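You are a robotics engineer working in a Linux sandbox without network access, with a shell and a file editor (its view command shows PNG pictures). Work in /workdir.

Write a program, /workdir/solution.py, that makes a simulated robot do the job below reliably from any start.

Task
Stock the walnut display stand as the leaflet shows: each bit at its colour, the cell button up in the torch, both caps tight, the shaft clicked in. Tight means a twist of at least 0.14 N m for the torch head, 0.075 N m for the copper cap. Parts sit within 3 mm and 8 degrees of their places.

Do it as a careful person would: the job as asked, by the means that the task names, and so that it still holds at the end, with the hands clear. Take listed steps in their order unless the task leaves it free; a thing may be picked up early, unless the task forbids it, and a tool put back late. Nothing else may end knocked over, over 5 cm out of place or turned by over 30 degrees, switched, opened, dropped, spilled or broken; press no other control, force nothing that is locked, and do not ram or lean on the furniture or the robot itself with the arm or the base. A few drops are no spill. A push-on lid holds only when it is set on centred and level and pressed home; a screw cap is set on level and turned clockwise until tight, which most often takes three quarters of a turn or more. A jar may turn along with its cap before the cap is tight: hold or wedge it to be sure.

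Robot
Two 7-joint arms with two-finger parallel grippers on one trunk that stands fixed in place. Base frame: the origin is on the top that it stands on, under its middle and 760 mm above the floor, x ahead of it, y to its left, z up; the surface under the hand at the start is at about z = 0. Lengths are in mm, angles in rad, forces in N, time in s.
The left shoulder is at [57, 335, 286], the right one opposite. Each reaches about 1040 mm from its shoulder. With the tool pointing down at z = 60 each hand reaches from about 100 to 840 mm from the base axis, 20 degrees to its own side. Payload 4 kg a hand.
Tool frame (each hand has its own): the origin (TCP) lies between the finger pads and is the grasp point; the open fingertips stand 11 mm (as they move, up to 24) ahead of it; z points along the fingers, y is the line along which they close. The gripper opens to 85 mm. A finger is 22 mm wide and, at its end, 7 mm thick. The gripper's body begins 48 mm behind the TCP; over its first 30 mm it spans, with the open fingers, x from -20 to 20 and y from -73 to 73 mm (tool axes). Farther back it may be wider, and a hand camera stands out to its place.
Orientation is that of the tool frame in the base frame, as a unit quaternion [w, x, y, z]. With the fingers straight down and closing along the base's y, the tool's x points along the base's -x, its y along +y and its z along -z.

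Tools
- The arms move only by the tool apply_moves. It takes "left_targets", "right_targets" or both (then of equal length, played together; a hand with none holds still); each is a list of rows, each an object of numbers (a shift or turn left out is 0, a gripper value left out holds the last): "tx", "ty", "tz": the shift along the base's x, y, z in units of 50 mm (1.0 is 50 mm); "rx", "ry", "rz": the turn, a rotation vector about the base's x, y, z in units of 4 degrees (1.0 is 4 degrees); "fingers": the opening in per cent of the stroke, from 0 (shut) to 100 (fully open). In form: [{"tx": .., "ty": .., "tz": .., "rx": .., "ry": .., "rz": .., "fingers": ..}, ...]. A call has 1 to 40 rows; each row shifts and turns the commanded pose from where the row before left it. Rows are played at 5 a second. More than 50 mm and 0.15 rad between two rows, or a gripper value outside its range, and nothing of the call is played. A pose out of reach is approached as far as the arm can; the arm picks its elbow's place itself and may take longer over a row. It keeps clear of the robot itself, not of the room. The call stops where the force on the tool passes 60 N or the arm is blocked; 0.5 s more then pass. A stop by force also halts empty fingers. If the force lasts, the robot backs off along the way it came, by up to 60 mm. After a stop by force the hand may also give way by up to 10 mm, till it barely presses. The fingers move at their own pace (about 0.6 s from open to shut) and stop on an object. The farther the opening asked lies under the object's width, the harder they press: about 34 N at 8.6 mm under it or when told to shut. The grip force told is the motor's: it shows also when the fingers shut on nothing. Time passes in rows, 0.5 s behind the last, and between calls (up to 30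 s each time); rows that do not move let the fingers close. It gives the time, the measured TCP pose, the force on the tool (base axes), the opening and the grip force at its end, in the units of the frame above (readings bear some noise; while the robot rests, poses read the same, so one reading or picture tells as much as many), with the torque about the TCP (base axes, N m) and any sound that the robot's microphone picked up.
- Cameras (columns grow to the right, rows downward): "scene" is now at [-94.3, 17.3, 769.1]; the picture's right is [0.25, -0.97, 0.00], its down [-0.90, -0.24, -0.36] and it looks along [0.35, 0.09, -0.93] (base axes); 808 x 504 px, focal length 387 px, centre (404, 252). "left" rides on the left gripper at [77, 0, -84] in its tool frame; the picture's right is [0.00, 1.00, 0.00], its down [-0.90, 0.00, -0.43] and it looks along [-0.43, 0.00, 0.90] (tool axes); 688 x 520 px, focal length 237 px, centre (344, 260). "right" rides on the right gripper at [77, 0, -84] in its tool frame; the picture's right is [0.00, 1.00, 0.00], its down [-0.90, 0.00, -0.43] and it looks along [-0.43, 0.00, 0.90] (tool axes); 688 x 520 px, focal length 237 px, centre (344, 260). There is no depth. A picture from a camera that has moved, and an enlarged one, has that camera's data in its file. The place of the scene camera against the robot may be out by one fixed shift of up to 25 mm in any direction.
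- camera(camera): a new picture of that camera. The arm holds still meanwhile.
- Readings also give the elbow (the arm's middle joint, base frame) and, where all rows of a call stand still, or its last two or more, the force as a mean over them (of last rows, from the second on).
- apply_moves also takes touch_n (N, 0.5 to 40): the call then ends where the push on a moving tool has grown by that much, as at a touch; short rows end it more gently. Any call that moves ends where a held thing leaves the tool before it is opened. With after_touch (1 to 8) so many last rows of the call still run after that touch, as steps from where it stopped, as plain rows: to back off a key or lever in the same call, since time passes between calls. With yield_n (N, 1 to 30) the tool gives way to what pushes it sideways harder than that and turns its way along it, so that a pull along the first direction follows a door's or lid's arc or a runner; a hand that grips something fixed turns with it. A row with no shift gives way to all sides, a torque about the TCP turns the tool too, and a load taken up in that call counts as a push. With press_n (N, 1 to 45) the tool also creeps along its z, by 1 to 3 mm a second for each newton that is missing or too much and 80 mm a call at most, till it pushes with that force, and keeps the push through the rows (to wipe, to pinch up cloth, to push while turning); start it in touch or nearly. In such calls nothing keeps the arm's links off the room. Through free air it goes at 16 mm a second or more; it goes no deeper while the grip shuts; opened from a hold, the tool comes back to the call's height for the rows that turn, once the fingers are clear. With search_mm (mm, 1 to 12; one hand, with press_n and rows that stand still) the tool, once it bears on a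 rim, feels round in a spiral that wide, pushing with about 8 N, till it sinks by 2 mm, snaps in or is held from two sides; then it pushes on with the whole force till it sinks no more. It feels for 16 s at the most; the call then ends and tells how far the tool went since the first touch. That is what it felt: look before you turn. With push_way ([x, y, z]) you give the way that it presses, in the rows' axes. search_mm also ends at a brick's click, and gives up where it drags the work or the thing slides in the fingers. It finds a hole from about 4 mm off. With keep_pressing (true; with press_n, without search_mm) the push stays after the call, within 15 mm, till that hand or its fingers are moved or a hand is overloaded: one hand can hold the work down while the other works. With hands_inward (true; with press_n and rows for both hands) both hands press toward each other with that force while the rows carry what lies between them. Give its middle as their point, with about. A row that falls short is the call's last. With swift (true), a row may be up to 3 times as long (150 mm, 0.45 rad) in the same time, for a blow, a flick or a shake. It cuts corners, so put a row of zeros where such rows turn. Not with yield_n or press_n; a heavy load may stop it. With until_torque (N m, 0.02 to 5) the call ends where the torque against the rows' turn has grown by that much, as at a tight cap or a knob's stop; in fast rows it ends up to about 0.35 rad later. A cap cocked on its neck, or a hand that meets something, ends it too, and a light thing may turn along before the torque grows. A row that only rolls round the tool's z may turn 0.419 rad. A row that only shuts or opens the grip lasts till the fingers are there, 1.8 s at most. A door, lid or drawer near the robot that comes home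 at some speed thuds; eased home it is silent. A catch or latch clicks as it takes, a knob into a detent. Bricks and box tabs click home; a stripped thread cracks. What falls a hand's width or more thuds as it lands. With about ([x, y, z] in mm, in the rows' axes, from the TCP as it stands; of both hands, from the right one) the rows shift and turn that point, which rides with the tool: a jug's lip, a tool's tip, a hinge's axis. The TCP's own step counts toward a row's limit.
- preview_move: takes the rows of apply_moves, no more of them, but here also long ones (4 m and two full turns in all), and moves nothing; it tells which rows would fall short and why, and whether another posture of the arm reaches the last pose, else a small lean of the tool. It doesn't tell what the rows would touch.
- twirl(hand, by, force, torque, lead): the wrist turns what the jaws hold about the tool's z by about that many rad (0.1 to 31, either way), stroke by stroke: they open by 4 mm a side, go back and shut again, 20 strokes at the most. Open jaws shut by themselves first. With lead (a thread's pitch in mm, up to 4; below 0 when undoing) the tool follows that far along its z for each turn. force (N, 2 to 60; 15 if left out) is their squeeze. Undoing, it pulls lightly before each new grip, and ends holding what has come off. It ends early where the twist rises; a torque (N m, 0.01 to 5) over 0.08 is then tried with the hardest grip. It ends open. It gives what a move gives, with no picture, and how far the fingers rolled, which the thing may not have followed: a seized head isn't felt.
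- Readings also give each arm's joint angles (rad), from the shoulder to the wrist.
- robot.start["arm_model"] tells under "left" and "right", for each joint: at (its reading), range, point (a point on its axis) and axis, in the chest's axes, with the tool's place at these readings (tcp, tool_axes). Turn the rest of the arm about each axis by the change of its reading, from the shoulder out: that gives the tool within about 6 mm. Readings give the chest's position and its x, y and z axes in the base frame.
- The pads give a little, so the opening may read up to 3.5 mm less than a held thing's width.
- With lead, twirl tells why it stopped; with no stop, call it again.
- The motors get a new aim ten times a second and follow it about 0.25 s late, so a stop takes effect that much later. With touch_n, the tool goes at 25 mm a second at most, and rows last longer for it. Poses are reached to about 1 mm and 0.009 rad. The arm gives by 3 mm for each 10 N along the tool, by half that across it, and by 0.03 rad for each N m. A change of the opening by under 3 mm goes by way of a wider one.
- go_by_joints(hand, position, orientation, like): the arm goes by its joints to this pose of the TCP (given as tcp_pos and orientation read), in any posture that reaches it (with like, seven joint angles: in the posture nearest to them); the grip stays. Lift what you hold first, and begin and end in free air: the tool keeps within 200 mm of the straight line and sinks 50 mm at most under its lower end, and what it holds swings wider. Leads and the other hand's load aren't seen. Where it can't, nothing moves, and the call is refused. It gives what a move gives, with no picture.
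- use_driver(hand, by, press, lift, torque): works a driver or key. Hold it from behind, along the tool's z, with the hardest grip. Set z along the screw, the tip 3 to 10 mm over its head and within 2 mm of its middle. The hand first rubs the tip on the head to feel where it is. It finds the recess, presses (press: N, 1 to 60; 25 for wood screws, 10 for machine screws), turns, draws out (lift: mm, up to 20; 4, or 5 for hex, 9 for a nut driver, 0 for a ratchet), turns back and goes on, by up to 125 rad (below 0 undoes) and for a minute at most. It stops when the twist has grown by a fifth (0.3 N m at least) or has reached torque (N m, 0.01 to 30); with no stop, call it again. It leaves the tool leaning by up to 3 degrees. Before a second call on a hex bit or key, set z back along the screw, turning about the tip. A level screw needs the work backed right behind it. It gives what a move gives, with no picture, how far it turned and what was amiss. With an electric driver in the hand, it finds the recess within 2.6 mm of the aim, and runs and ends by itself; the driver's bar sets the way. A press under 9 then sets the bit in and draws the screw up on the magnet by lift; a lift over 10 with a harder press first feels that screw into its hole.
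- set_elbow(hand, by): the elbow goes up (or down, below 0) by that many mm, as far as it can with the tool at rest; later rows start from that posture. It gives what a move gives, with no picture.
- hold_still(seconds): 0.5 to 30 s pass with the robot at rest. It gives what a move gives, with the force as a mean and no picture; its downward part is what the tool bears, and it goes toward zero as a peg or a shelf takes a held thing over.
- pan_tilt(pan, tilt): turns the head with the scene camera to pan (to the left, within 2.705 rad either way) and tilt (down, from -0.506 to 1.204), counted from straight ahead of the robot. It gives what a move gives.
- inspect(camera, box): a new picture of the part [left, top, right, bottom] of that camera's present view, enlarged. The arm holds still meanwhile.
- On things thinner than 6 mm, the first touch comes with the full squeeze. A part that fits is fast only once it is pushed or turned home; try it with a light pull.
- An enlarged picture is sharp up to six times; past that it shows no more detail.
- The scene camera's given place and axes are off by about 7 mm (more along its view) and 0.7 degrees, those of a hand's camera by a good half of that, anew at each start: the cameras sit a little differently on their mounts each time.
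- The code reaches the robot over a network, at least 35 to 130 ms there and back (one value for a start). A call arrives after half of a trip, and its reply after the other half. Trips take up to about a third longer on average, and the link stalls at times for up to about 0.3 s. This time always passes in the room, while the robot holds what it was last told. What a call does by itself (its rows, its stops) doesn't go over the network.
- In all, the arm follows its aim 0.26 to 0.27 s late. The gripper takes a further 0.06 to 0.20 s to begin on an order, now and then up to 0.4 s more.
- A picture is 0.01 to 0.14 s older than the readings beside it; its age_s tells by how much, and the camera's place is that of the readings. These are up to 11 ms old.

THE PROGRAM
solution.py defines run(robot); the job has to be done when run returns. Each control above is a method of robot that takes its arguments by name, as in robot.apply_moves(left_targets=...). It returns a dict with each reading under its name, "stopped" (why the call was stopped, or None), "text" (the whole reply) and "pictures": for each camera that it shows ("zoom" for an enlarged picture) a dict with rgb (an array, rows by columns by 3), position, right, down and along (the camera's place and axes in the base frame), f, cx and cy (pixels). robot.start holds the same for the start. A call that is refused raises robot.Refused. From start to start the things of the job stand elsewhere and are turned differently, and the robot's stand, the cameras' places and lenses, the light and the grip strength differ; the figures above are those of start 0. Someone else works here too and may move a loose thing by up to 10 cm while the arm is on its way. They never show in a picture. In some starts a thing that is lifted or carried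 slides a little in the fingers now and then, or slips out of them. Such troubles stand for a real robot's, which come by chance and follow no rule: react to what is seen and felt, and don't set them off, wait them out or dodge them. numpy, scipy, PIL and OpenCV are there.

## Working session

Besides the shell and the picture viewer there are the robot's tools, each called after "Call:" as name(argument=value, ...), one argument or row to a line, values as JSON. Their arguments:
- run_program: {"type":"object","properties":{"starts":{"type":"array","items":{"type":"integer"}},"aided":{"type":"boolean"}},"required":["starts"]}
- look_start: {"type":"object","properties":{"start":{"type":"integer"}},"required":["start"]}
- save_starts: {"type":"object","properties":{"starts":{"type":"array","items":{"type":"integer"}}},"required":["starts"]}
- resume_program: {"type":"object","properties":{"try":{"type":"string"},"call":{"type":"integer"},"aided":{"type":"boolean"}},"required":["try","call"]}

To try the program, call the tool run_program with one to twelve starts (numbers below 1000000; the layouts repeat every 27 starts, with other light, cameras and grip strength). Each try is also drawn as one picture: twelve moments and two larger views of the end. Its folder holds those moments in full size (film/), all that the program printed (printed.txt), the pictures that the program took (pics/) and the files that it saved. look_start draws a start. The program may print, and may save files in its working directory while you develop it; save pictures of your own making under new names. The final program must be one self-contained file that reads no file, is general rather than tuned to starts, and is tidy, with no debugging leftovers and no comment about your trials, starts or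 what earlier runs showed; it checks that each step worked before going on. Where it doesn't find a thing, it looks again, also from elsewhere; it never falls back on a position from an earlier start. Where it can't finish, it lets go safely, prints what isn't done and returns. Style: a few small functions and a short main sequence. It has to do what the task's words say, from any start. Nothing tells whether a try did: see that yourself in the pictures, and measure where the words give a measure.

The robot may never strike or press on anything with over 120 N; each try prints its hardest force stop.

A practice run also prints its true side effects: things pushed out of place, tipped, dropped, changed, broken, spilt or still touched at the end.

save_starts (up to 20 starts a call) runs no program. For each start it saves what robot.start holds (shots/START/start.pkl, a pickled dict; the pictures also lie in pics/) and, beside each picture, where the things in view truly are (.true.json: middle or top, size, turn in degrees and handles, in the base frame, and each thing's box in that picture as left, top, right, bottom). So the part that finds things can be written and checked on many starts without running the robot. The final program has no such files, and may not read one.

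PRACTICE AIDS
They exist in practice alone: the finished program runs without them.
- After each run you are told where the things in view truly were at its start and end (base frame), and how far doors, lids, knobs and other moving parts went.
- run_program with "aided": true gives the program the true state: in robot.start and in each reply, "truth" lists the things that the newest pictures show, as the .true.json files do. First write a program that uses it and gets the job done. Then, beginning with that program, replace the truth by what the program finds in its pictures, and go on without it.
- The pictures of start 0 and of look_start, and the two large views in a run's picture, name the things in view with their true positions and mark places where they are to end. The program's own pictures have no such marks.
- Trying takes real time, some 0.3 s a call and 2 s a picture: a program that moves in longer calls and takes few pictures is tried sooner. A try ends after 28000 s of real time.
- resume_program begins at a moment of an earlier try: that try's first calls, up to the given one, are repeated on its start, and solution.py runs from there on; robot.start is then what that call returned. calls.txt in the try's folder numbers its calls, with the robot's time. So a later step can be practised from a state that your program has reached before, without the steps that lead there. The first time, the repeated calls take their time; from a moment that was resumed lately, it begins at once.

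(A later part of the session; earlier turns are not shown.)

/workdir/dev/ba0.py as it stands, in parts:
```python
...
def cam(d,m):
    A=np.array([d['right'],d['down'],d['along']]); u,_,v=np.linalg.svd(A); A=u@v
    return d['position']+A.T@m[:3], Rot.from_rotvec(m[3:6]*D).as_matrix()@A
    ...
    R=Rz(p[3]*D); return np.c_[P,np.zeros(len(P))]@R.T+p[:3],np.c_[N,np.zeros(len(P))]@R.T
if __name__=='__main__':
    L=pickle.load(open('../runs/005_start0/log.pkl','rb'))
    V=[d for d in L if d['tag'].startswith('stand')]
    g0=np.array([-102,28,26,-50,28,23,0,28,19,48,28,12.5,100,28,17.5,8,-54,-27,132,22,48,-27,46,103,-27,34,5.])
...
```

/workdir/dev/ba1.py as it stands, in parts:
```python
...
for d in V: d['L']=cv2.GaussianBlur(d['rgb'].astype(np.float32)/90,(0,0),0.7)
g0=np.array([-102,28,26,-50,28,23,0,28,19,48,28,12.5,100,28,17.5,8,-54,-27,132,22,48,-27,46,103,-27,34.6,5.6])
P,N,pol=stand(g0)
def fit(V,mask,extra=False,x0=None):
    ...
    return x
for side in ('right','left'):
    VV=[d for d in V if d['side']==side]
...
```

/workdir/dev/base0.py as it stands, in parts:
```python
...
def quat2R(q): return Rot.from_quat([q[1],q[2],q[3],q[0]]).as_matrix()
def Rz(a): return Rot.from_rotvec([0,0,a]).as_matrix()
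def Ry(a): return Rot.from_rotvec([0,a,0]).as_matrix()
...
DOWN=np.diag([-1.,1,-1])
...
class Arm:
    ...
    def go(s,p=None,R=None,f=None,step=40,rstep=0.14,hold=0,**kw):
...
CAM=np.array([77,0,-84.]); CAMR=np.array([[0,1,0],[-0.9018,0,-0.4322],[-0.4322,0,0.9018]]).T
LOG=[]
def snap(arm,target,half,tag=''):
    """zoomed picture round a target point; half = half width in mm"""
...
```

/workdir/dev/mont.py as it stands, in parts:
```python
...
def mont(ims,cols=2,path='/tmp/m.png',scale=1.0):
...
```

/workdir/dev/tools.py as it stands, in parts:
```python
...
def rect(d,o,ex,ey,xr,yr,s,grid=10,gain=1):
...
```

```bash
cd /workdir/dev; python3 - <<'E'
s=open('ba1.py').read()
s=s.replace("g0=np.array","""for d in L:
    R=quat2R(d['quat']); A=(R@CAMR).T; d['given']=(d['position'],np.array([d['right'],d['down'],d['along']]))
    d.update(position=d['tcp']+R@CAM,right=A[0],down=A[1],along=A[2])
g0=np.array""",1)
s=s.replace("for side in ('right','left'):","for side in ('right','left') if __name__=='__main__' else ():")
s+="if __name__=='__main__':\n    x=fit(V,pol==0); x=fit(V,pol>=0,x0=x); x=fit(V,pol>=0,x0=x); pickle.dump(x,open('cal0.pkl','wb'))\n"
open('ba1.py','w').write(s)
E
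time python3 ba1.py | cut -c1-190
```

```text
[247.99  16.94  30.73 -92.95  -0.76  -0.26   3.01  -0.07   0.52  -0.12   0.     0.     0.     0.     0.     0.    -0.04   0.     0.  ] 0.13 [103, 102, 89, 80, 101, 33, 32, 34, 33]
[247.99  16.94  30.36 -92.96  -0.67  -0.03   3.36  -0.13   0.54  -0.12   0.     0.     0.    -0.     0.     0.    -0.01   0.04   0.  ] 0.157 [297, 267, 257, 270, 294, 121, 78, 122, 123]
[247.99  16.94  30.36 -92.96  -0.7   -0.04   3.36  -0.13   0.54  -0.13   0.    -0.     0.    -0.     0.     0.    -0.01   0.04   0.  ] 0.156 [297, 272, 253, 271, 295, 118, 80, 118, 121]
right [-0.17 -0.08  0.12  0.07] 0.103 293 [ 77.   0. -84.] [-0. -0.  0.]
right [-0.01  0.13 -0.05 -0.05] 0.169 288 [ 77.   0. -84.] [-0. -0. -0.]
right [ 0.05 -0.34  0.15 -0.01] 0.108 276 [ 77.  -0. -84.] [ 0. -0.  0.]
right [0.14 0.13 0.03 0.05] 0.149 262 [ 77.   0. -84.] [ 0. -0. -0.]
right [-0.03  0.12 -0.03 -0.03] 0.093 289 [ 77.   0. -84.] [ 0.  0. -0.]
right [ 0.09 -0.26 -0.05  0.06] 0.176 115 [ 77.   0. -84.] [ 0. -0.  0.]
right [-0.19 -0.03 -0.5   0.18] 0.184 83 [ 77.   0. -84.] [-0. -0.  0.]
right [ 0.08 -0.18 -0.12  0.03] 0.219 125 [ 77.   0. -84.] [-0. -0.  0.]
right [ 0.06 -0.02 -0.1   0.13] 0.178 124 [ 77.  -0. -84.] [-0. -0.  0.]
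[248.21  16.81  32.54 -92.42   0.    -0.    -0.    -0.     0.     0.    -4.9    4.2    0.6   -0.2    0.02   0.54  -0.04   0.     0.  ] 0.094 [109, 101, 78, 86, 110]
[248.14  16.83  32.24 -92.39  -0.    -0.    -0.    -0.     0.    -0.    -4.18   3.62   0.71  -0.12   0.12   0.6   -0.05   0.03   0.  ] 0.121 [300, 292, 273, 279, 313]
[248.14  16.83  32.24 -92.37   0.    -0.     0.    -0.    -0.     0.    -4.19   3.62   0.71  -0.12   0.11   0.62  -0.05   0.03   0.  ] 0.122 [300, 302, 273, 278, 317]
left [ 0.04  0.03  0.   -0.02] 0.107 315 [ 77.   0. -84.] [-0. -0.  0.]
left [-0.09 -0.14 -0.25  0.04] 0.109 299 [ 77.  -0. -84.] [-0. -0.  0.]
left [-0.03  0.07 -0.32 -0.01] 0.094 271 [ 77.   0. -84.] [0. 0. 0.]
left [-0.08  0.01 -0.15  0.  ] 0.122 270 [ 77.   0. -84.] [-0. -0. -0.]
left [ 0.05  0.05  0.03 -0.02] 0.099 316 [ 77.   0. -84.] [-0. -0. -0.]
[248.1   16.87  31.8  -92.93  -0.81   0.2    2.13  -0.1    0.5   -0.11  -4.34   3.32   0.99  -0.08   0.28   0.08  -0.04   0.     0.  ] 0.127 [89, 97, 84, 77, 97, 31, 29, 34, 34, 103, 100, 83
[248.08  16.87  31.58 -92.95  -0.86   0.38   2.35  -0.14   0.5   -0.14  -4.02   2.99   1.1   -0.04   0.34   0.1   -0.03   0.05   0.  ] 0.156 [271, 239, 253, 265, 281, 122, 73, 125, 127, 319,
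[248.08  16.87  31.54 -92.96  -0.86   0.42   2.37  -0.15   0.5   -0.15  -4.     2.96   1.12  -0.03   0.34   0.09  -0.03   0.05   0.  ] 0.158 [270, 250, 249, 261, 283, 123, 78, 126, 129, 310,
real	0m46.814s
user	1m3.694s
sys	0m0.803s
```

```bash
cd /workdir/dev; cat > cal0.py <<'E'
from ba0 import *
x0=pickle.load(open('cal0.pkl','rb'))
def fix(d):
    d=dict(d); R=quat2R(d['quat']); A=(R@CAMR).T
    d.update(position=d['tcp']+R@CAM,right=A[0],down=A[1],along=A[2])
    c,A=cam(d,x0[4:10] if d['side']=='right' else x0[10:16]); d.update(position=c,right=A[0],down=A[1],along=A[2]); return d
def axes(a):
    ex=np.array([np.cos(a*D),np.sin(a*D),0]); return ex,np.cross([0,0,1],ex)
E
python3 -c "
from cal0 import *
L=[fix(d) for d in pickle.load(open('../runs/005_start0/log.pkl','rb'))]
ims=[rect(L[i],[270,-205,19],*axes(-90),(-80,80),(-90,90),4) for i in (9,10)]
ims+=[rect(L[i],[262,255,19],*axes(-80),(-80,80),(-90,90),4) for i in (17,18)]
mont(ims,2)
"
```

```text
(no output)
```

View /tmp/m.png

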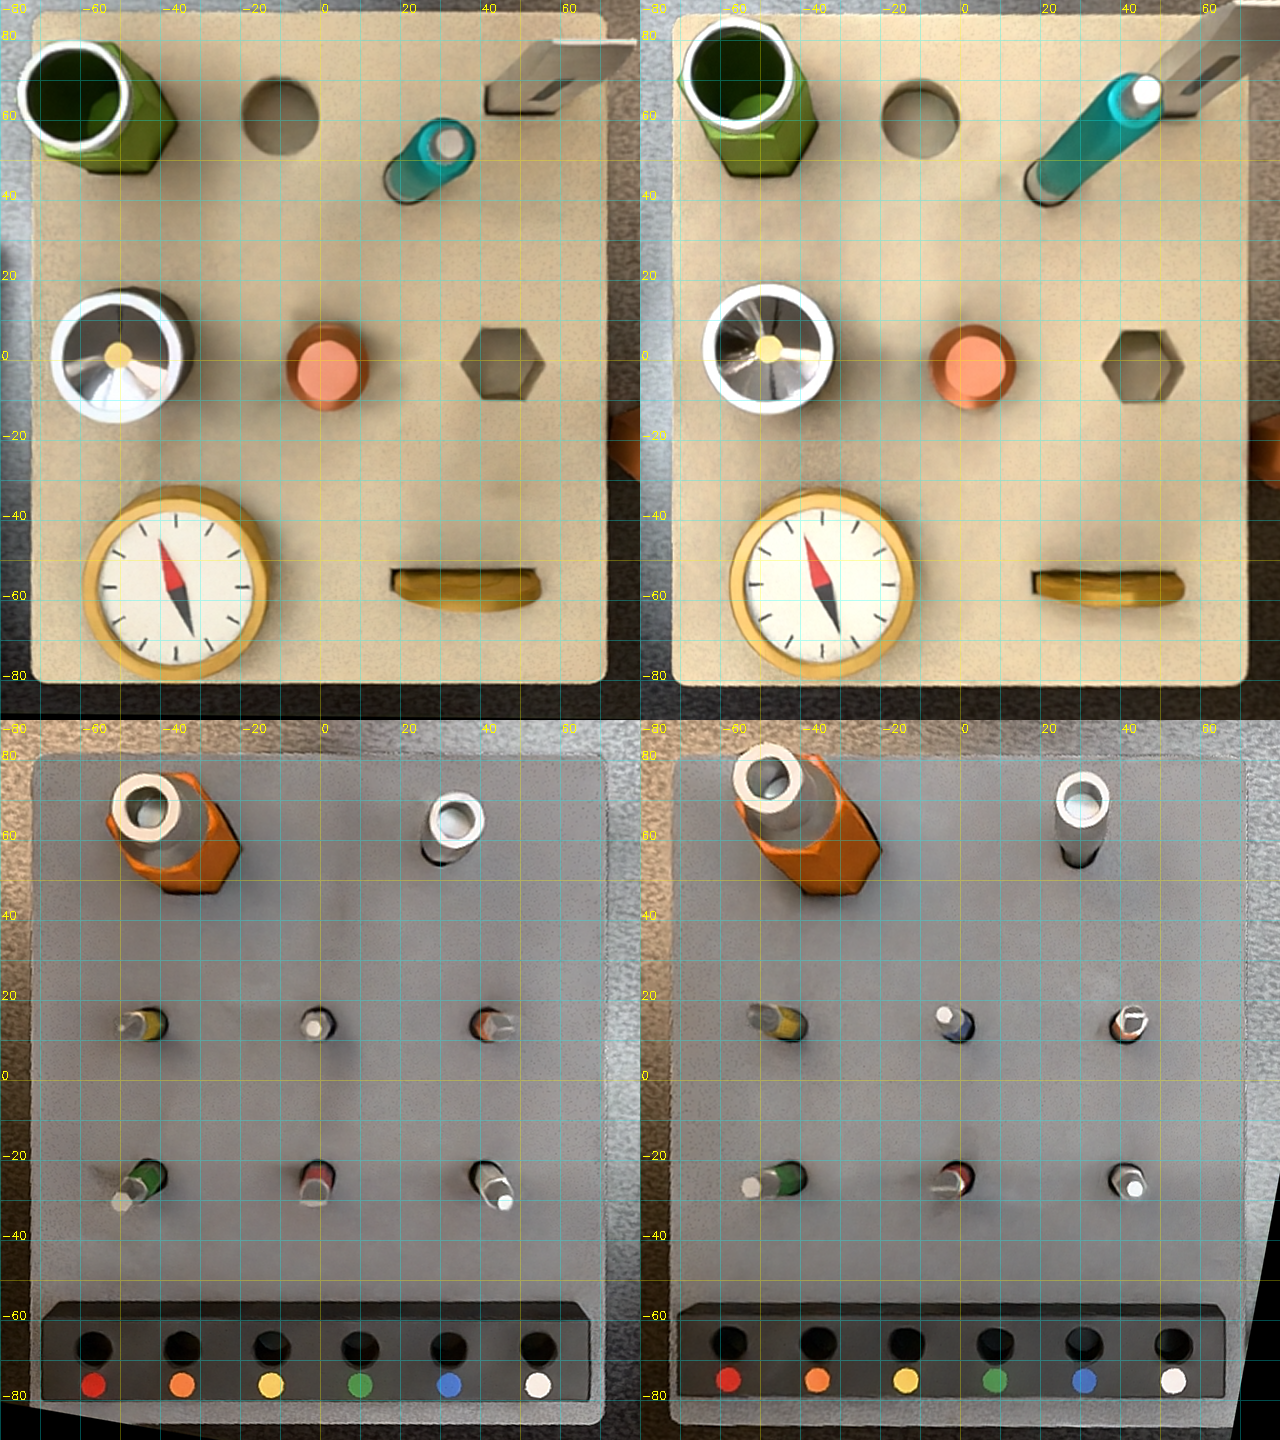

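```bash
cd /workdir
cat >> dev/base0.py <<'E'
def say(arm,tag):
    r=arm.r; s=arm.side
    extra=[l for l in r['text'].split('\n') if not l.startswith(('left_','right_','chest','head','clock','left j','right j'))]
    print(f"{tag:14s} t={r['clock']} p={arm.p} F={r[s+'_ft_force']} mF={r.get(s+'_mean force')} M={r[s+'_moment']} o={r[s+'_opening']} g={r[s+'_gripper_force']} stop={r['stopped']}",extra)
def fine(arm,p,R,n=3,tol=0.2):
    for k in range(n):
        e=np.array(p)-arm.p; w=Rot.from_matrix(R@arm.R.T).as_rotvec()/D
        print('   err',e.round(1),w.round(2))
        if np.abs(e).max()<=tol and np.abs(w).max()<0.15: break
        arm.go(p,R,hold=1)
def grip(arm,f):
    arm.r=arm.robot.apply_moves(**{arm.side+'_targets':[{'fingers':f/0.85}]})
def frame(x,y,a): return lambda u,v,z: np.array([x,y,0])+Rz(a*D)@np.array([u,v,z])
def W(yaw): return Rz(yaw*D)@DOWN
def pick(arm,p,yaw,width,up=190):
    arm.go([p[0],p[1],up],W(yaw),f=width+14)
    arm.go([p[0],p[1],p[2]+25],W(yaw)); arm.go(p,W(yaw),step=12,hold=1); fine(arm,p,W(yaw)); say(arm,'at part')
    grip(arm,0); say(arm,'gripped')
    arm.go(p+[0,0,22],W(yaw),step=6); say(arm,'lifted')
    arm.go([p[0],p[1],up],W(yaw),hold=3); say(arm,'up')
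def put(arm,p,yaw,depth,width,up=190,touch=5,release=True):
    arm.go([p[0],p[1],up],W(yaw)); q=p+[0,0,4]; arm.go(q,W(yaw),step=25,hold=1); fine(arm,q,W(yaw)); say(arm,'above')
    arm.go(arm.p-[0,0,4+depth],step=2.5,touch_n=touch); say(arm,'down'); print('   sank',round(p[2]-arm.p[2],1))
    if release: let(arm,width,up)
def let(arm,width,up=190):
    grip(arm,width+10); say(arm,'open'); arm.go([*arm.p[:2],up]); say(arm,'away')
E
cat dev/base0.py > solution.py; cat >> solution.py <<'E'
def run(robot):
    L=Arm(robot,'left'); R=Arm(robot,'right')
    S=frame(248.05,16.9,-92.95); B=frame(273,-205,-90); G=frame(259.8,255.4,-80.1)
    def show(arm,other):
        arm.go([280,0,260],W(0),hold=2); d=snap(other,[280,0,225],85,'held'); d['L']=(arm.p,arm.R,arm.r[arm.side+'_opening'])
        snap(arm,arm.p-[0,0,30],75,'self')
    L.go([250,330,340],W(0)); L.go([280,260,300],W(45)); L.go([280,250,230],Rz(-90*D)@Ry(-55*D)@DOWN@Rz(np.pi),hold=2) if False else None
    L.go([330,300,300],W(0))
    def side(arm,p):
        pass
    pick(R,B(-50,56,76),0,24); snap(R,R.p-[0,0,30],75,'self')
    put(R,S(-102,28,32+71),-2.95,26,24)
    p=np.array([247,-290,51.]); pick(R,p,109+90-180-60,17); snap(R,R.p-[0,0,30],75,'self')
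    put(R,S(0,28,32+51),-2.95,26,17)
    p=np.array([477,-236,65.]); pick(R,p,0,18); snap(R,R.p-[0,0,30],75,'self')
    R.go([380,-150,190])
    put(R,S(-102,28,83+65),-2.95,38,18,release=False); let(R,18)
    R.go([300,-250,250])
    pick(L,G(-32,60,78),9.9,21); snap(L,L.p-[0,0,30],75,'self')
    put(L,S(-50,28,32+73),-2.95,26,21)
    L.go([300,330,250])
    R.go([330,0,200],W(0),f=85); snap(R,S(-50,28,60),100,'after')
    pickle.dump(LOG,open('log.pkl','wb'))
E
```

```text
(no output)
```

Call:
run_program(
  starts=[0],
)

```text
start 0: the program ran to its end; ended at 120 s after 80 calls; force stops 0; side effects: none; picture: runs/006_start0/film.png
truly, at the start (base frame, mm): walnut display stand middle [248.0, 17.0, 16.0], turned -93.0 degrees; torch barrel middle [329.0, -155.0, 41.0], turned -90.0 degrees; driver handle middle [313.0, 297.0, 44.0], turned -80.0 degrees; copper capsule middle [247.0, -290.0, 26.0], turned 109.0 degrees; pocket pen middle [315.0, -227.0, 65.0], turned -90.0 degrees; mini pry bar middle [335.0, -255.0, 55.0], turned -90.0 degrees; purple cell middle [477.0, -236.0, 33.0], turned 121.0 degrees; bit rail middle [198.0, 244.0, 27.0], turned -80.0 degrees; long red bit middle [238.0, 251.0, 30.0], turned -80.0 degrees; long orange bit middle [283.0, 217.0, 30.0], turned -80.0 degrees; long yellow bit middle [268.0, 299.0, 30.0], turned -80.0 degrees; long green bit middle [231.0, 293.0, 30.0], turned -80.0 degrees; long blue bit middle [275.0, 258.0, 30.0], turned -80.0 degrees; long white bit middle [245.0, 210.0, 30.0], turned -80.0 degrees; brass compass middle [217.0, -171.0, 28.0], turned -90.0 degrees; brass token middle [215.0, -242.0, 23.0], turned -90.0 degrees
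truly, at the end (base frame, mm): walnut display stand middle [248.0, 17.0, 16.0], turned -93.0 degrees; torch barrel middle [282.0, 117.0, 46.0], turned -93.0 degrees; driver handle middle [278.0, 66.0, 49.0], turned -93.0 degrees; copper capsule middle [247.0, -290.0, 26.0], turned 109.0 degrees; pocket pen middle [315.0, -227.0, 65.0], turned -90.0 degrees; mini pry bar middle [335.0, -255.0, 55.0], turned -90.0 degrees; purple cell middle [273.0, 113.0, 107.0], turned 112.0 degrees; bit rail middle [198.0, 244.0, 27.0], turned -80.0 degrees; long red bit middle [238.0, 251.0, 30.0], turned -80.0 degrees; long orange bit middle [283.0, 217.0, 30.0], turned -80.0 degrees; long yellow bit middle [268.0, 299.0, 30.0], turned -80.0 degrees; long green bit middle [231.0, 293.0, 30.0], turned -80.0 degrees; long blue bit middle [275.0, 258.0, 30.0], turned -80.0 degrees; long white bit middle [245.0, 210.0, 30.0], turned -80.0 degrees; brass compass middle [217.0, -171.0, 28.0], turned -90.0 degrees; brass token middle [215.0, -242.0, 23.0], turned -90.0 degrees
r along as the tool got
down           t=83.6 p=[282.9 117.4 145.7] F=[-0.8, -0.6, 0.3] mF=None M=[0.01, -0.01, -0.03] o=18.1 g=33.7 stop=stopped in row 4 (right hand): the force on the tool changed by as much as was asked; the commanded pose now lies on the row's line, as far along as the tool got ["stopped in row 4 (right hand): the force on the tool changed by as much as was asked; the commanded pose now lies on the row's line, as far along as the tool got"]
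   sank 2.3
open           t=85.2 p=[282.9 117.4 145.7] F=[-0.3, 0.0, -1.1] mF=[-0.23, 0.01, 0.18] M=[-0.03, 0.02, 0.03] o=27.4 g=0.0 stop=None []
away           t=86.3 p=[282.7 117.3 190.6] F=[0.5, -1.0, -0.2] mF=None M=[0.03, 0.0, 0.01] o=27.4 g=0.1 stop=None []
   err [-0.1  0.5  1.3] [-0.11 -0.01 -0.08]
   err [0.  0.1 0.6] [-0.12  0.1  -0.08]
   err [ 0.   0.1 -0.1] [ 0.6  -0.29 -0.08]
at part        t=97.0 p=[313.3 297.   78.1] F=[0.8, 0.5, 0.8] mF=None M=[0.02, 0.03, 0.02] o=35.5 g=0.0 stop=None []
gripped        t=98.1 p=[313.3 297.5  78.1] F=[-0.8, 0.0, -0.5] mF=[0.13, -0.02, 0.0] M=[0.02, 0.01, 0.01] o=24.4 g=33.6 stop=None []
lifted         t=99.6 p=[313.7 297.1  99.5] F=[0.6, -0.8, -0.7] mF=None M=[-0.02, -0.01, 0.01] o=24.4 g=33.6 stop=None []
up             t=101.5 p=[312.8 298.2 188.6] F=[-0.3, -0.7, -1.3] mF=[-0.27, 0.23, 0.07] M=[0.01, -0.01, -0.01] o=24.4 g=33.5 stop=None []
   err [ 0.6 -0.1 -7.5] [-0.34  0.24 -0.09]
   err [-0.   0.8 -6.5] [-0.8   0.14 -0.2 ]
   err [-0.5  2.3 -6.3] [-0.69  0.02  0.26]
above          t=109.2 p=[279.4  63.5 115.2] F=[-4.0, -8.4, 49.8] mF=None M=[2.19, 0.38, 0.27] o=24.4 g=34.5 stop=None []
STOP stopped in row 2 (left hand): the force on the tool changed by as much as was asked; the commanded pose now lies on the row's line, as far along as the tool got
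down           t=110.4 p=[280.   62.7 115.7] F=[-0.7, -0.9, 3.7] mF=None M=[0.17, 0.04, 0.01] o=24.4 g=34.1 stop=stopped in row 2 (left hand): the force on the tool changed by as much as was asked; the commanded pose now lies on the row's line, as far along as the tool got ["stopped in row 2 (left hand): the force on the tool changed by as much as was asked; the commanded pose now lies on the row's line, as far along as the tool got"]
   sank -10.7
open           t=113.1 p=[279.2  61.5 116. ] F=[-1.1, 1.0, 0.4] mF=[-0.27, -0.35, 0.54] M=[0.02, -0.02, 0.01] o=31.1 g=0.2 stop=None []
away           t=114.1 p=[279.6  64.1 187.7] F=[0.4, 0.5, 0.3] mF=None M=[0.01, -0.01, 0.02] o=31.1 g=0.1 stop=None []
```

```bash
cd /workdir; cat runs/006*/printed.txt | cut -c1-330
```

```text
   err [-1.3 -0.9 -0.8] [-0.11  0.34 -0.46]
   err [-0.5  0.6  0.2] [ 0.11 -0.11  0.11]
   err [ 0.8 -0.2  0.3] [ 0.11 -0.11  0.11]
at part        t=13.3 p=[ 329.1 -154.6   75.8] F=[-0.4, -0.7, -0.9] mF=None M=[0.03, -0.01, 0.04] o=38.3 g=0.1 stop=None []
gripped        t=14.3 p=[ 329.  -154.6   75.7] F=[0.2, 0.2, -0.1] mF=[0.19, -0.21, 0.14] M=[0.01, -0.01, 0.0] o=27.5 g=33.8 stop=None []
lifted         t=15.8 p=[ 328.6 -154.8   99.1] F=[0.5, 0.1, 0.0] mF=None M=[0.0, -0.02, -0.04] o=27.5 g=34.2 stop=None []
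up             t=17.7 p=[ 330.8 -155.3  189.6] F=[0.0, -0.4, -1.1] mF=[-0.51, -0.1, 0.41] M=[0.01, 0.0, 0.0] o=27.5 g=33.9 stop=None []
   err [ 0.9 -0.1 -2.1] [-0.11  0.12  0.14]
   err [-0.2 -0.4  0.1] [ 0.11 -0.35 -0.31]
   err [ 0.7 -0.3  1.1] [-0.11  0.12  0.14]
above          t=26.4 p=[281.6 117.6 106.5] F=[0.7, -0.2, -1.2] mF=None M=[-0.03, -0.02, 0.0] o=27.5 g=34.0 stop=None []
STOP stopped in row 12 (right hand): the force on the tool changed by as much as was asked; the commanded pose now lies on the row's line, as far along as the tool got
down           t=29.6 p=[281.  117.6  80.8] F=[-0.6, -0.7, -0.6] mF=None M=[-0.03, -0.02, 0.03] o=27.5 g=34.0 stop=stopped in row 12 (right hand): the force on the tool changed by as much as was asked; the commanded pose now lies on the row's line, as far along as the tool got ["stopped in row 12 (right hand): the force on the t
   sank 22.2
open           t=30.9 p=[281.  117.6  80.7] F=[-0.1, 0.1, -0.7] mF=[-0.26, -0.2, 0.19] M=[0.03, -0.02, 0.0] o=33.5 g=0.0 stop=None []
away           t=32.1 p=[281.2 117.9 188.9] F=[0.2, -0.5, -0.9] mF=None M=[0.04, 0.05, 0.0] o=33.5 g=0.1 stop=None []
   err [ -0.4  -1.  -60.5] [ 0.17 -0.19 -0.04]
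   err [ -0.9  -1.  -59.5] [ 0.17 -0.19 -0.04]
   err [ -1.   -0.7 -58.5] [ 0.17 -0.19 -0.14]
at part        t=42.5 p=[ 248.6 -288.9  107.6] F=[0.1, 0.8, -1.1] mF=None M=[-0.03, 0.01, 0.01] o=30.9 g=0.0 stop=None ['right hand out of reach, approached as far as the arm can: row 1 (row 1: joint 4 at its end (1 is at the shoulder); short by 27.0 mm and 0.0 rad)']
gripped        t=43.7 p=[ 248.6 -288.9  107.6] F=[-0.9, -0.6, -0.2] mF=[0.09, -0.25, 0.02] M=[0.0, 0.0, 0.02] o=0.1 g=27.5 stop=None []
lifted         t=44.8 p=[ 250.4 -288.5  102.8] F=[0.0, 0.0, 0.3] mF=None M=[-0.01, 0.02, 0.0] o=0.1 g=27.0 stop=None ['right hand out of reach, approached as far as the arm can: row 2 (row 2: joint 4 at its end (1 is at the shoulder); short by 7.0 mm and 0.0 rad)']
up             t=46.6 p=[ 246.  -290.3  191.5] F=[0.2, -0.6, -0.7] mF=[-0.23, -0.07, 1.13] M=[-0.02, 0.02, 0.01] o=0.1 g=27.4 stop=None []
   err [ 0.8 -0.4 -1. ] [-0.12 -0.11 -0.2 ]
   err [-1.2  0.3 -0.2] [-0.12 -0.11  0.26]
   err [-0.6  0.1 -0.1] [ 0.35  0.11 -0.2 ]
above          t=54.4 p=[276.5  15.7  87.1] F=[-0.7, -0.4, 0.5] mF=None M=[0.01, -0.04, 0.02] o=0.1 g=27.4 stop=None []
down           t=57.4 p=[276.3  15.5  58. ] F=[-0.3, -0.1, 0.5] mF=None M=[-0.03, 0.01, 0.01] o=0.1 g=27.6 stop=None []
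   sank 25.0
open           t=58.7 p=[276.4  15.5  57.8] F=[0.1, 0.0, 0.3] mF=[-0.13, -0.12, -0.08] M=[0.03, -0.01, 0.02] o=26.8 g=0.2 stop=None []
away           t=60.1 p=[277.2  16.7 189.3] F=[-0.1, -0.4, -0.4] mF=None M=[-0.04, 0.01, 0.02] o=26.8 g=0.1 stop=None []
   err [-1.3 -0.3 -1.2] [-0.11 -0.34 -0.34]
   err [ 0.2  0.3 -0.3] [-0.23  0.23  0.23]
   err [ 0.1 -0.2 -0.2] [ 0.11  0.   -0.11]
at part        t=68.8 p=[ 477.2 -236.    64.6] F=[-0.7, 0.0, -0.5] mF=None M=[0.01, -0.02, -0.02] o=32.2 g=0.0 stop=None []
gripped        t=70.1 p=[ 477.4 -235.8   64.8] F=[-0.3, 0.4, 1.2] mF=[-0.08, 0.26, -0.29] M=[-0.01, -0.01, 0.0] o=18.1 g=33.8 stop=None []
lifted         t=71.7 p=[ 475.8 -235.8   87.5] F=[0.3, 0.3, -0.5] mF=None M=[0.0, 0.0, 0.01] o=18.1 g=33.6 stop=None []
up             t=73.5 p=[ 476.6 -237.2  189.6] F=[0.8, 0.5, -0.6] mF=[-0.32, 0.03, 0.22] M=[0.0, 0.01, -0.03] o=18.1 g=33.6 stop=None []
   err [ 0.5 -0.3 -0.2] [-0.23  0.12  0.14]
   err [-1.1  0.4  0.8] [-0.23  0.12  0.14]
   err [ 0.2 -0.5 -0.1] [ 0.34 -0.24 -0.31]
above          t=82.1 p=[281.9 117.  152.8] F=[0.1, 0.4, -1.0] mF=None M=[-0.02, 0.0, -0.02] o=18.1 g=33.7 stop=None []
STOP stopped in row 4 (right hand): the force on the tool changed by as much as was asked; the commanded pose now lies on the row's line, as far along as the tool got
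down           t=83.6 p=[282.9 117.4 145.7] F=[-0.8, -0.6, 0.3] mF=None M=[0.01, -0.01, -0.03] o=18.1 g=33.7 stop=stopped in row 4 (right hand): the force on the tool changed by as much as was asked; the commanded pose now lies on the row's line, as far along as the tool got ["stopped in row 4 (right hand): the force on the tool
   sank 2.3
open           t=85.2 p=[282.9 117.4 145.7] F=[-0.3, 0.0, -1.1] mF=[-0.23, 0.01, 0.18] M=[-0.03, 0.02, 0.03] o=27.4 g=0.0 stop=None []
away           t=86.3 p=[282.7 117.3 190.6] F=[0.5, -1.0, -0.2] mF=None M=[0.03, 0.0, 0.01] o=27.4 g=0.1 stop=None []
   err [-0.1  0.5  1.3] [-0.11 -0.01 -0.08]
   err [0.  0.1 0.6] [-0.12  0.1  -0.08]
   err [ 0.   0.1 -0.1] [ 0.6  -0.29 -0.08]
at part        t=97.0 p=[313.3 297.   78.1] F=[0.8, 0.5, 0.8] mF=None M=[0.02, 0.03, 0.02] o=35.5 g=0.0 stop=None []
gripped        t=98.1 p=[313.3 297.5  78.1] F=[-0.8, 0.0, -0.5] mF=[0.13, -0.02, 0.0] M=[0.02, 0.01, 0.01] o=24.4 g=33.6 stop=None []
lifted         t=99.6 p=[313.7 297.1  99.5] F=[0.6, -0.8, -0.7] mF=None M=[-0.02, -0.01, 0.01] o=24.4 g=33.6 stop=None []
up             t=101.5 p=[312.8 298.2 188.6] F=[-0.3, -0.7, -1.3] mF=[-0.27, 0.23, 0.07] M=[0.01, -0.01, -0.01] o=24.4 g=33.5 stop=None []
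   err [ 0.6 -0.1 -7.5] [-0.34  0.24 -0.09]
   err [-0.   0.8 -6.5] [-0.8   0.14 -0.2 ]
   err [-0.5  2.3 -6.3] [-0.69  0.02  0.26]
above          t=109.2 p=[279.4  63.5 115.2] F=[-4.0, -8.4, 49.8] mF=None M=[2.19, 0.38, 0.27] o=24.4 g=34.5 stop=None []
STOP stopped in row 2 (left hand): the force on the tool changed by as much as was asked; the commanded pose now lies on the row's line, as far along as the tool got
down           t=110.4 p=[280.   62.7 115.7] F=[-0.7, -0.9, 3.7] mF=None M=[0.17, 0.04, 0.01] o=24.4 g=34.1 stop=stopped in row 2 (left hand): the force on the tool changed by as much as was asked; the commanded pose now lies on the row's line, as far along as the tool got ["stopped in row 2 (left hand): the force on the tool ch
   sank -10.7
open           t=113.1 p=[279.2  61.5 116. ] F=[-1.1, 1.0, 0.4] mF=[-0.27, -0.35, 0.54] M=[0.02, -0.02, 0.01] o=31.1 g=0.2 stop=None []
away           t=114.1 p=[279.6  64.1 187.7] F=[0.4, 0.5, 0.3] mF=None M=[0.01, -0.01, 0.02] o=31.1 g=0.1 stop=None []
```

```bash
cd /workdir/dev; python3 -c "
from cal0 import *
L=[fix(d) for d in pickle.load(open('../runs/006_start0/log.pkl','rb'))]
mont([L[i]['rgb'] for i in (0,2,3,4)],2,scale=0.8)
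"; cd ..; cat dev/base0.py > solution.py; cat >> solution.py <<'E'
def run(robot):
    R=Arm(robot,'right')
    R.go([350,-200,200],hold=3)
    def seq(name,rows,n,**kw):
        p0=R.p.copy(); R0=R.R; c=np.zeros(3); out=[]; ro=[]
        for k in range(n):
            rr=rows(k)
            R.r=robot.apply_moves(right_targets=rr,**kw)
            for r in rr: c+=50*np.array([r.get('tx',0),r.get('ty',0),r.get('tz',0)])
            out.append(R.p-p0-c); ro.append(Rot.from_matrix(R.R@R0.T).as_rotvec()/D)
        print(name,R.r['clock']); print(np.round(np.array(out).T,1)); print(np.round(np.std(ro,0),2))
    seq('zero',lambda k:[{'tx':0}],4)
    seq('tiny',lambda k:[{'tx':0.0002}],10)
    seq('0.2mm',lambda k:[{'tx':0.004}],10)
    seq('1mm',lambda k:[{'tx':0.02}],10)
    seq('+-1mm',lambda k:[{'tx':0.02*(-1)**k}],10)
    seq('down5',lambda k:[{'tz':-0.1}],10)
    seq('up5 hold',lambda k:[{'tz':0.1}]+[{'tx':0}]*4,10)
    seq('down5 touch',lambda k:[{'tz':-0.05}]*2,10,touch_n=5)
E
```

```text
(no output)
```

View /tmp/m.png

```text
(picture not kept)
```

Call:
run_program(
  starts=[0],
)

```text
start 0: the program ran to its end; ended at 76 s after 75 calls; force stops 0; side effects: none; picture: runs/007_start0/film.png
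truly, at the start (base frame, mm): walnut display stand middle [248.0, 17.0, 16.0], turned -93.0 degrees; torch barrel middle [329.0, -155.0, 41.0], turned -90.0 degrees; driver handle middle [313.0, 297.0, 44.0], turned -80.0 degrees; copper capsule middle [247.0, -290.0, 26.0], turned 109.0 degrees; pocket pen middle [315.0, -227.0, 65.0], turned -90.0 degrees; mini pry bar middle [335.0, -255.0, 55.0], turned -90.0 degrees; purple cell middle [477.0, -236.0, 33.0], turned 121.0 degrees; bit rail middle [198.0, 244.0, 27.0], turned -80.0 degrees; long red bit middle [238.0, 251.0, 30.0], turned -80.0 degrees; long orange bit middle [283.0, 217.0, 30.0], turned -80.0 degrees; long yellow bit middle [268.0, 299.0, 30.0], turned -80.0 degrees; long green bit middle [231.0, 293.0, 30.0], turned -80.0 degrees; long blue bit middle [275.0, 258.0, 30.0], turned -80.0 degrees; long white bit middle [245.0, 210.0, 30.0], turned -80.0 degrees; brass compass middle [217.0, -171.0, 28.0], turned -90.0 degrees; brass token middle [215.0, -242.0, 23.0], turned -90.0 degrees
truly, at the end (base frame, mm): walnut display stand middle [248.0, 17.0, 16.0], turned -93.0 degrees; torch barrel middle [329.0, -155.0, 41.0], turned -90.0 degrees; driver handle middle [313.0, 297.0, 44.0], turned -80.0 degrees; copper capsule middle [247.0, -290.0, 26.0], turned 109.0 degrees; pocket pen middle [315.0, -227.0, 65.0], turned -90.0 degrees; mini pry bar middle [335.0, -255.0, 55.0], turned -90.0 degrees; purple cell middle [477.0, -236.0, 33.0], turned 121.0 degrees; bit rail middle [198.0, 244.0, 27.0], turned -80.0 degrees; long red bit middle [238.0, 251.0, 30.0], turned -80.0 degrees; long orange bit middle [283.0, 217.0, 30.0], turned -80.0 degrees; long yellow bit middle [268.0, 299.0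, 30.0], turned -80.0 degrees; long green bit middle [231.0, 293.0, 30.0], turned -80.0 degrees; long blue bit middle [275.0, 258.0, 30.0], turned -80.0 degrees; long white bit middle [245.0, 210.0, 30.0], turned -80.0 degrees; brass compass middle [217.0, -171.0, 28.0], turned -90.0 degrees; brass token middle [215.0, -242.0, 23.0], turned -90.0 degrees
zero 5.5
[[0.  0.  0.  0. ]
 [0.  0.  0.  0. ]
 [0.  0.1 0.  0. ]]
[0. 0. 0.]
tiny 14.2
[[-0.  -0.  -0.  -0.  -0.  -0.1 -0.1 -0.1 -0.1 -0.1]
 [ 0.   0.   0.   0.   0.   0.   0.   0.   0.   0. ]
 [ 0.1  0.   0.1  0.   0.1  0.   0.1  0.1  0.1  0.1]]
[0. 0. 0.]
0.2mm 22.7
[[-0.2  0.8  0.5  0.4 -0.1 -0.  -0.2 -0.4  0.5  0.3]
 [ 0.   0.1  0.1  0.1  0.7  0.6  0.6  0.6  0.9  0.9]
 [ 0.   1.   0.9  0.9  0.1  0.5  0.5  0.5  0.7  0.7]]
[0. 0. 0.]
1mm 31.3
[[-0.3  0.   0.1 -1.  -0.2 -0.3 -0.3 -0.4  0.4  0.3]
 [ 0.4 -0.4 -0.3 -0.2 -0.8 -0.4 -0.3  0.1 -0.7 -0.3]
 [ 0.  -0.3 -0.2 -0.3  0.  -0.3 -0.3 -0.3 -0.3 -0.6]]
[0. 0. 0.]
+-1mm 40.0
[[-0.2 -0.1  0.   0.1  0.2 -0.3 -0.2 -0.1 -0.2 -0.3]
 [ 1.2  0.8  0.   0.   0.1 -0.2  0.1 -0.3  0.   0. ]
 [ 0.2  0.2  0.9  0.9 -0.3  0.4  0.1  0.4  0.2  0.2]]
[0.   0.06 0.  ]
down5 48.7
[[ 0.1  0.2  0.6  0.4 -0.4 -0.5 -0.4 -0.1  0.3 -0.4]
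 [ 0.  -0.1  1.   0.8  0.5  0.5  0.4  0.7  0.   0.2]
 [ 0.4  0.7  0.3  0.   0.1  0.3  0.8  0.3  0.3  0.6]]
[0.   0.   0.03]
up5 hold 65.6
[[ 0.4  1.1  0.9  1.   0.8  0.7  0.9  0.2  0.1  0.2]
 [-0.3 -0.1 -0.9 -0.4 -0.8 -0.6 -0.6  0.5  0.4  0.3]
 [-0.4 -0.6 -0.2 -0.2 -0.5 -0.8 -0.2  0.   0.1  0. ]]
[0. 0. 0.]
down5 touch 76.3
[[ 0.4  0.3  0.6  0.6  0.8  0.5  0.6  0.6 -0.4  0.5]
 [ 0.  -0.1  0.   0.3 -0.1  0.2  0.3  0.5 -0.1 -0.5]
 [-0.4 -0.7 -1.4 -1.4  0.1 -0.9 -0.1 -0.3 -1.2 -0.7]]
[0. 0. 0.]
```

```bash
cd /workdir; cat runs/007*/printed.txt | cut -c1-330
```

```text
zero 5.5
[[0.  0.  0.  0. ]
 [0.  0.  0.  0. ]
 [0.  0.1 0.  0. ]]
[0. 0. 0.]
tiny 14.2
[[-0.  -0.  -0.  -0.  -0.  -0.1 -0.1 -0.1 -0.1 -0.1]
 [ 0.   0.   0.   0.   0.   0.   0.   0.   0.   0. ]
 [ 0.1  0.   0.1  0.   0.1  0.   0.1  0.1  0.1  0.1]]
[0. 0. 0.]
0.2mm 22.7
[[-0.2  0.8  0.5  0.4 -0.1 -0.  -0.2 -0.4  0.5  0.3]
 [ 0.   0.1  0.1  0.1  0.7  0.6  0.6  0.6  0.9  0.9]
 [ 0.   1.   0.9  0.9  0.1  0.5  0.5  0.5  0.7  0.7]]
[0. 0. 0.]
1mm 31.3
[[-0.3  0.   0.1 -1.  -0.2 -0.3 -0.3 -0.4  0.4  0.3]
 [ 0.4 -0.4 -0.3 -0.2 -0.8 -0.4 -0.3  0.1 -0.7 -0.3]
 [ 0.  -0.3 -0.2 -0.3  0.  -0.3 -0.3 -0.3 -0.3 -0.6]]
[0. 0. 0.]
+-1mm 40.0
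[[-0.2 -0.1  0.   0.1  0.2 -0.3 -0.2 -0.1 -0.2 -0.3]
 [ 1.2  0.8  0.   0.   0.1 -0.2  0.1 -0.3  0.   0. ]
 [ 0.2  0.2  0.9  0.9 -0.3  0.4  0.1  0.4  0.2  0.2]]
[0.   0.06 0.  ]
down5 48.7
[[ 0.1  0.2  0.6  0.4 -0.4 -0.5 -0.4 -0.1  0.3 -0.4]
 [ 0.  -0.1  1.   0.8  0.5  0.5  0.4  0.7  0.   0.2]
 [ 0.4  0.7  0.3  0.   0.1  0.3  0.8  0.3  0.3  0.6]]
[0.   0.   0.03]
up5 hold 65.6
[[ 0.4  1.1  0.9  1.   0.8  0.7  0.9  0.2  0.1  0.2]
 [-0.3 -0.1 -0.9 -0.4 -0.8 -0.6 -0.6  0.5  0.4  0.3]
 [-0.4 -0.6 -0.2 -0.2 -0.5 -0.8 -0.2  0.   0.1  0. ]]
[0. 0. 0.]
down5 touch 76.3
[[ 0.4  0.3  0.6  0.6  0.8  0.5  0.6  0.6 -0.4  0.5]
 [ 0.  -0.1  0.   0.3 -0.1  0.2  0.3  0.5 -0.1 -0.5]
 [-0.4 -0.7 -1.4 -1.4  0.1 -0.9 -0.1 -0.3 -1.2 -0.7]]
[0. 0. 0.]
```

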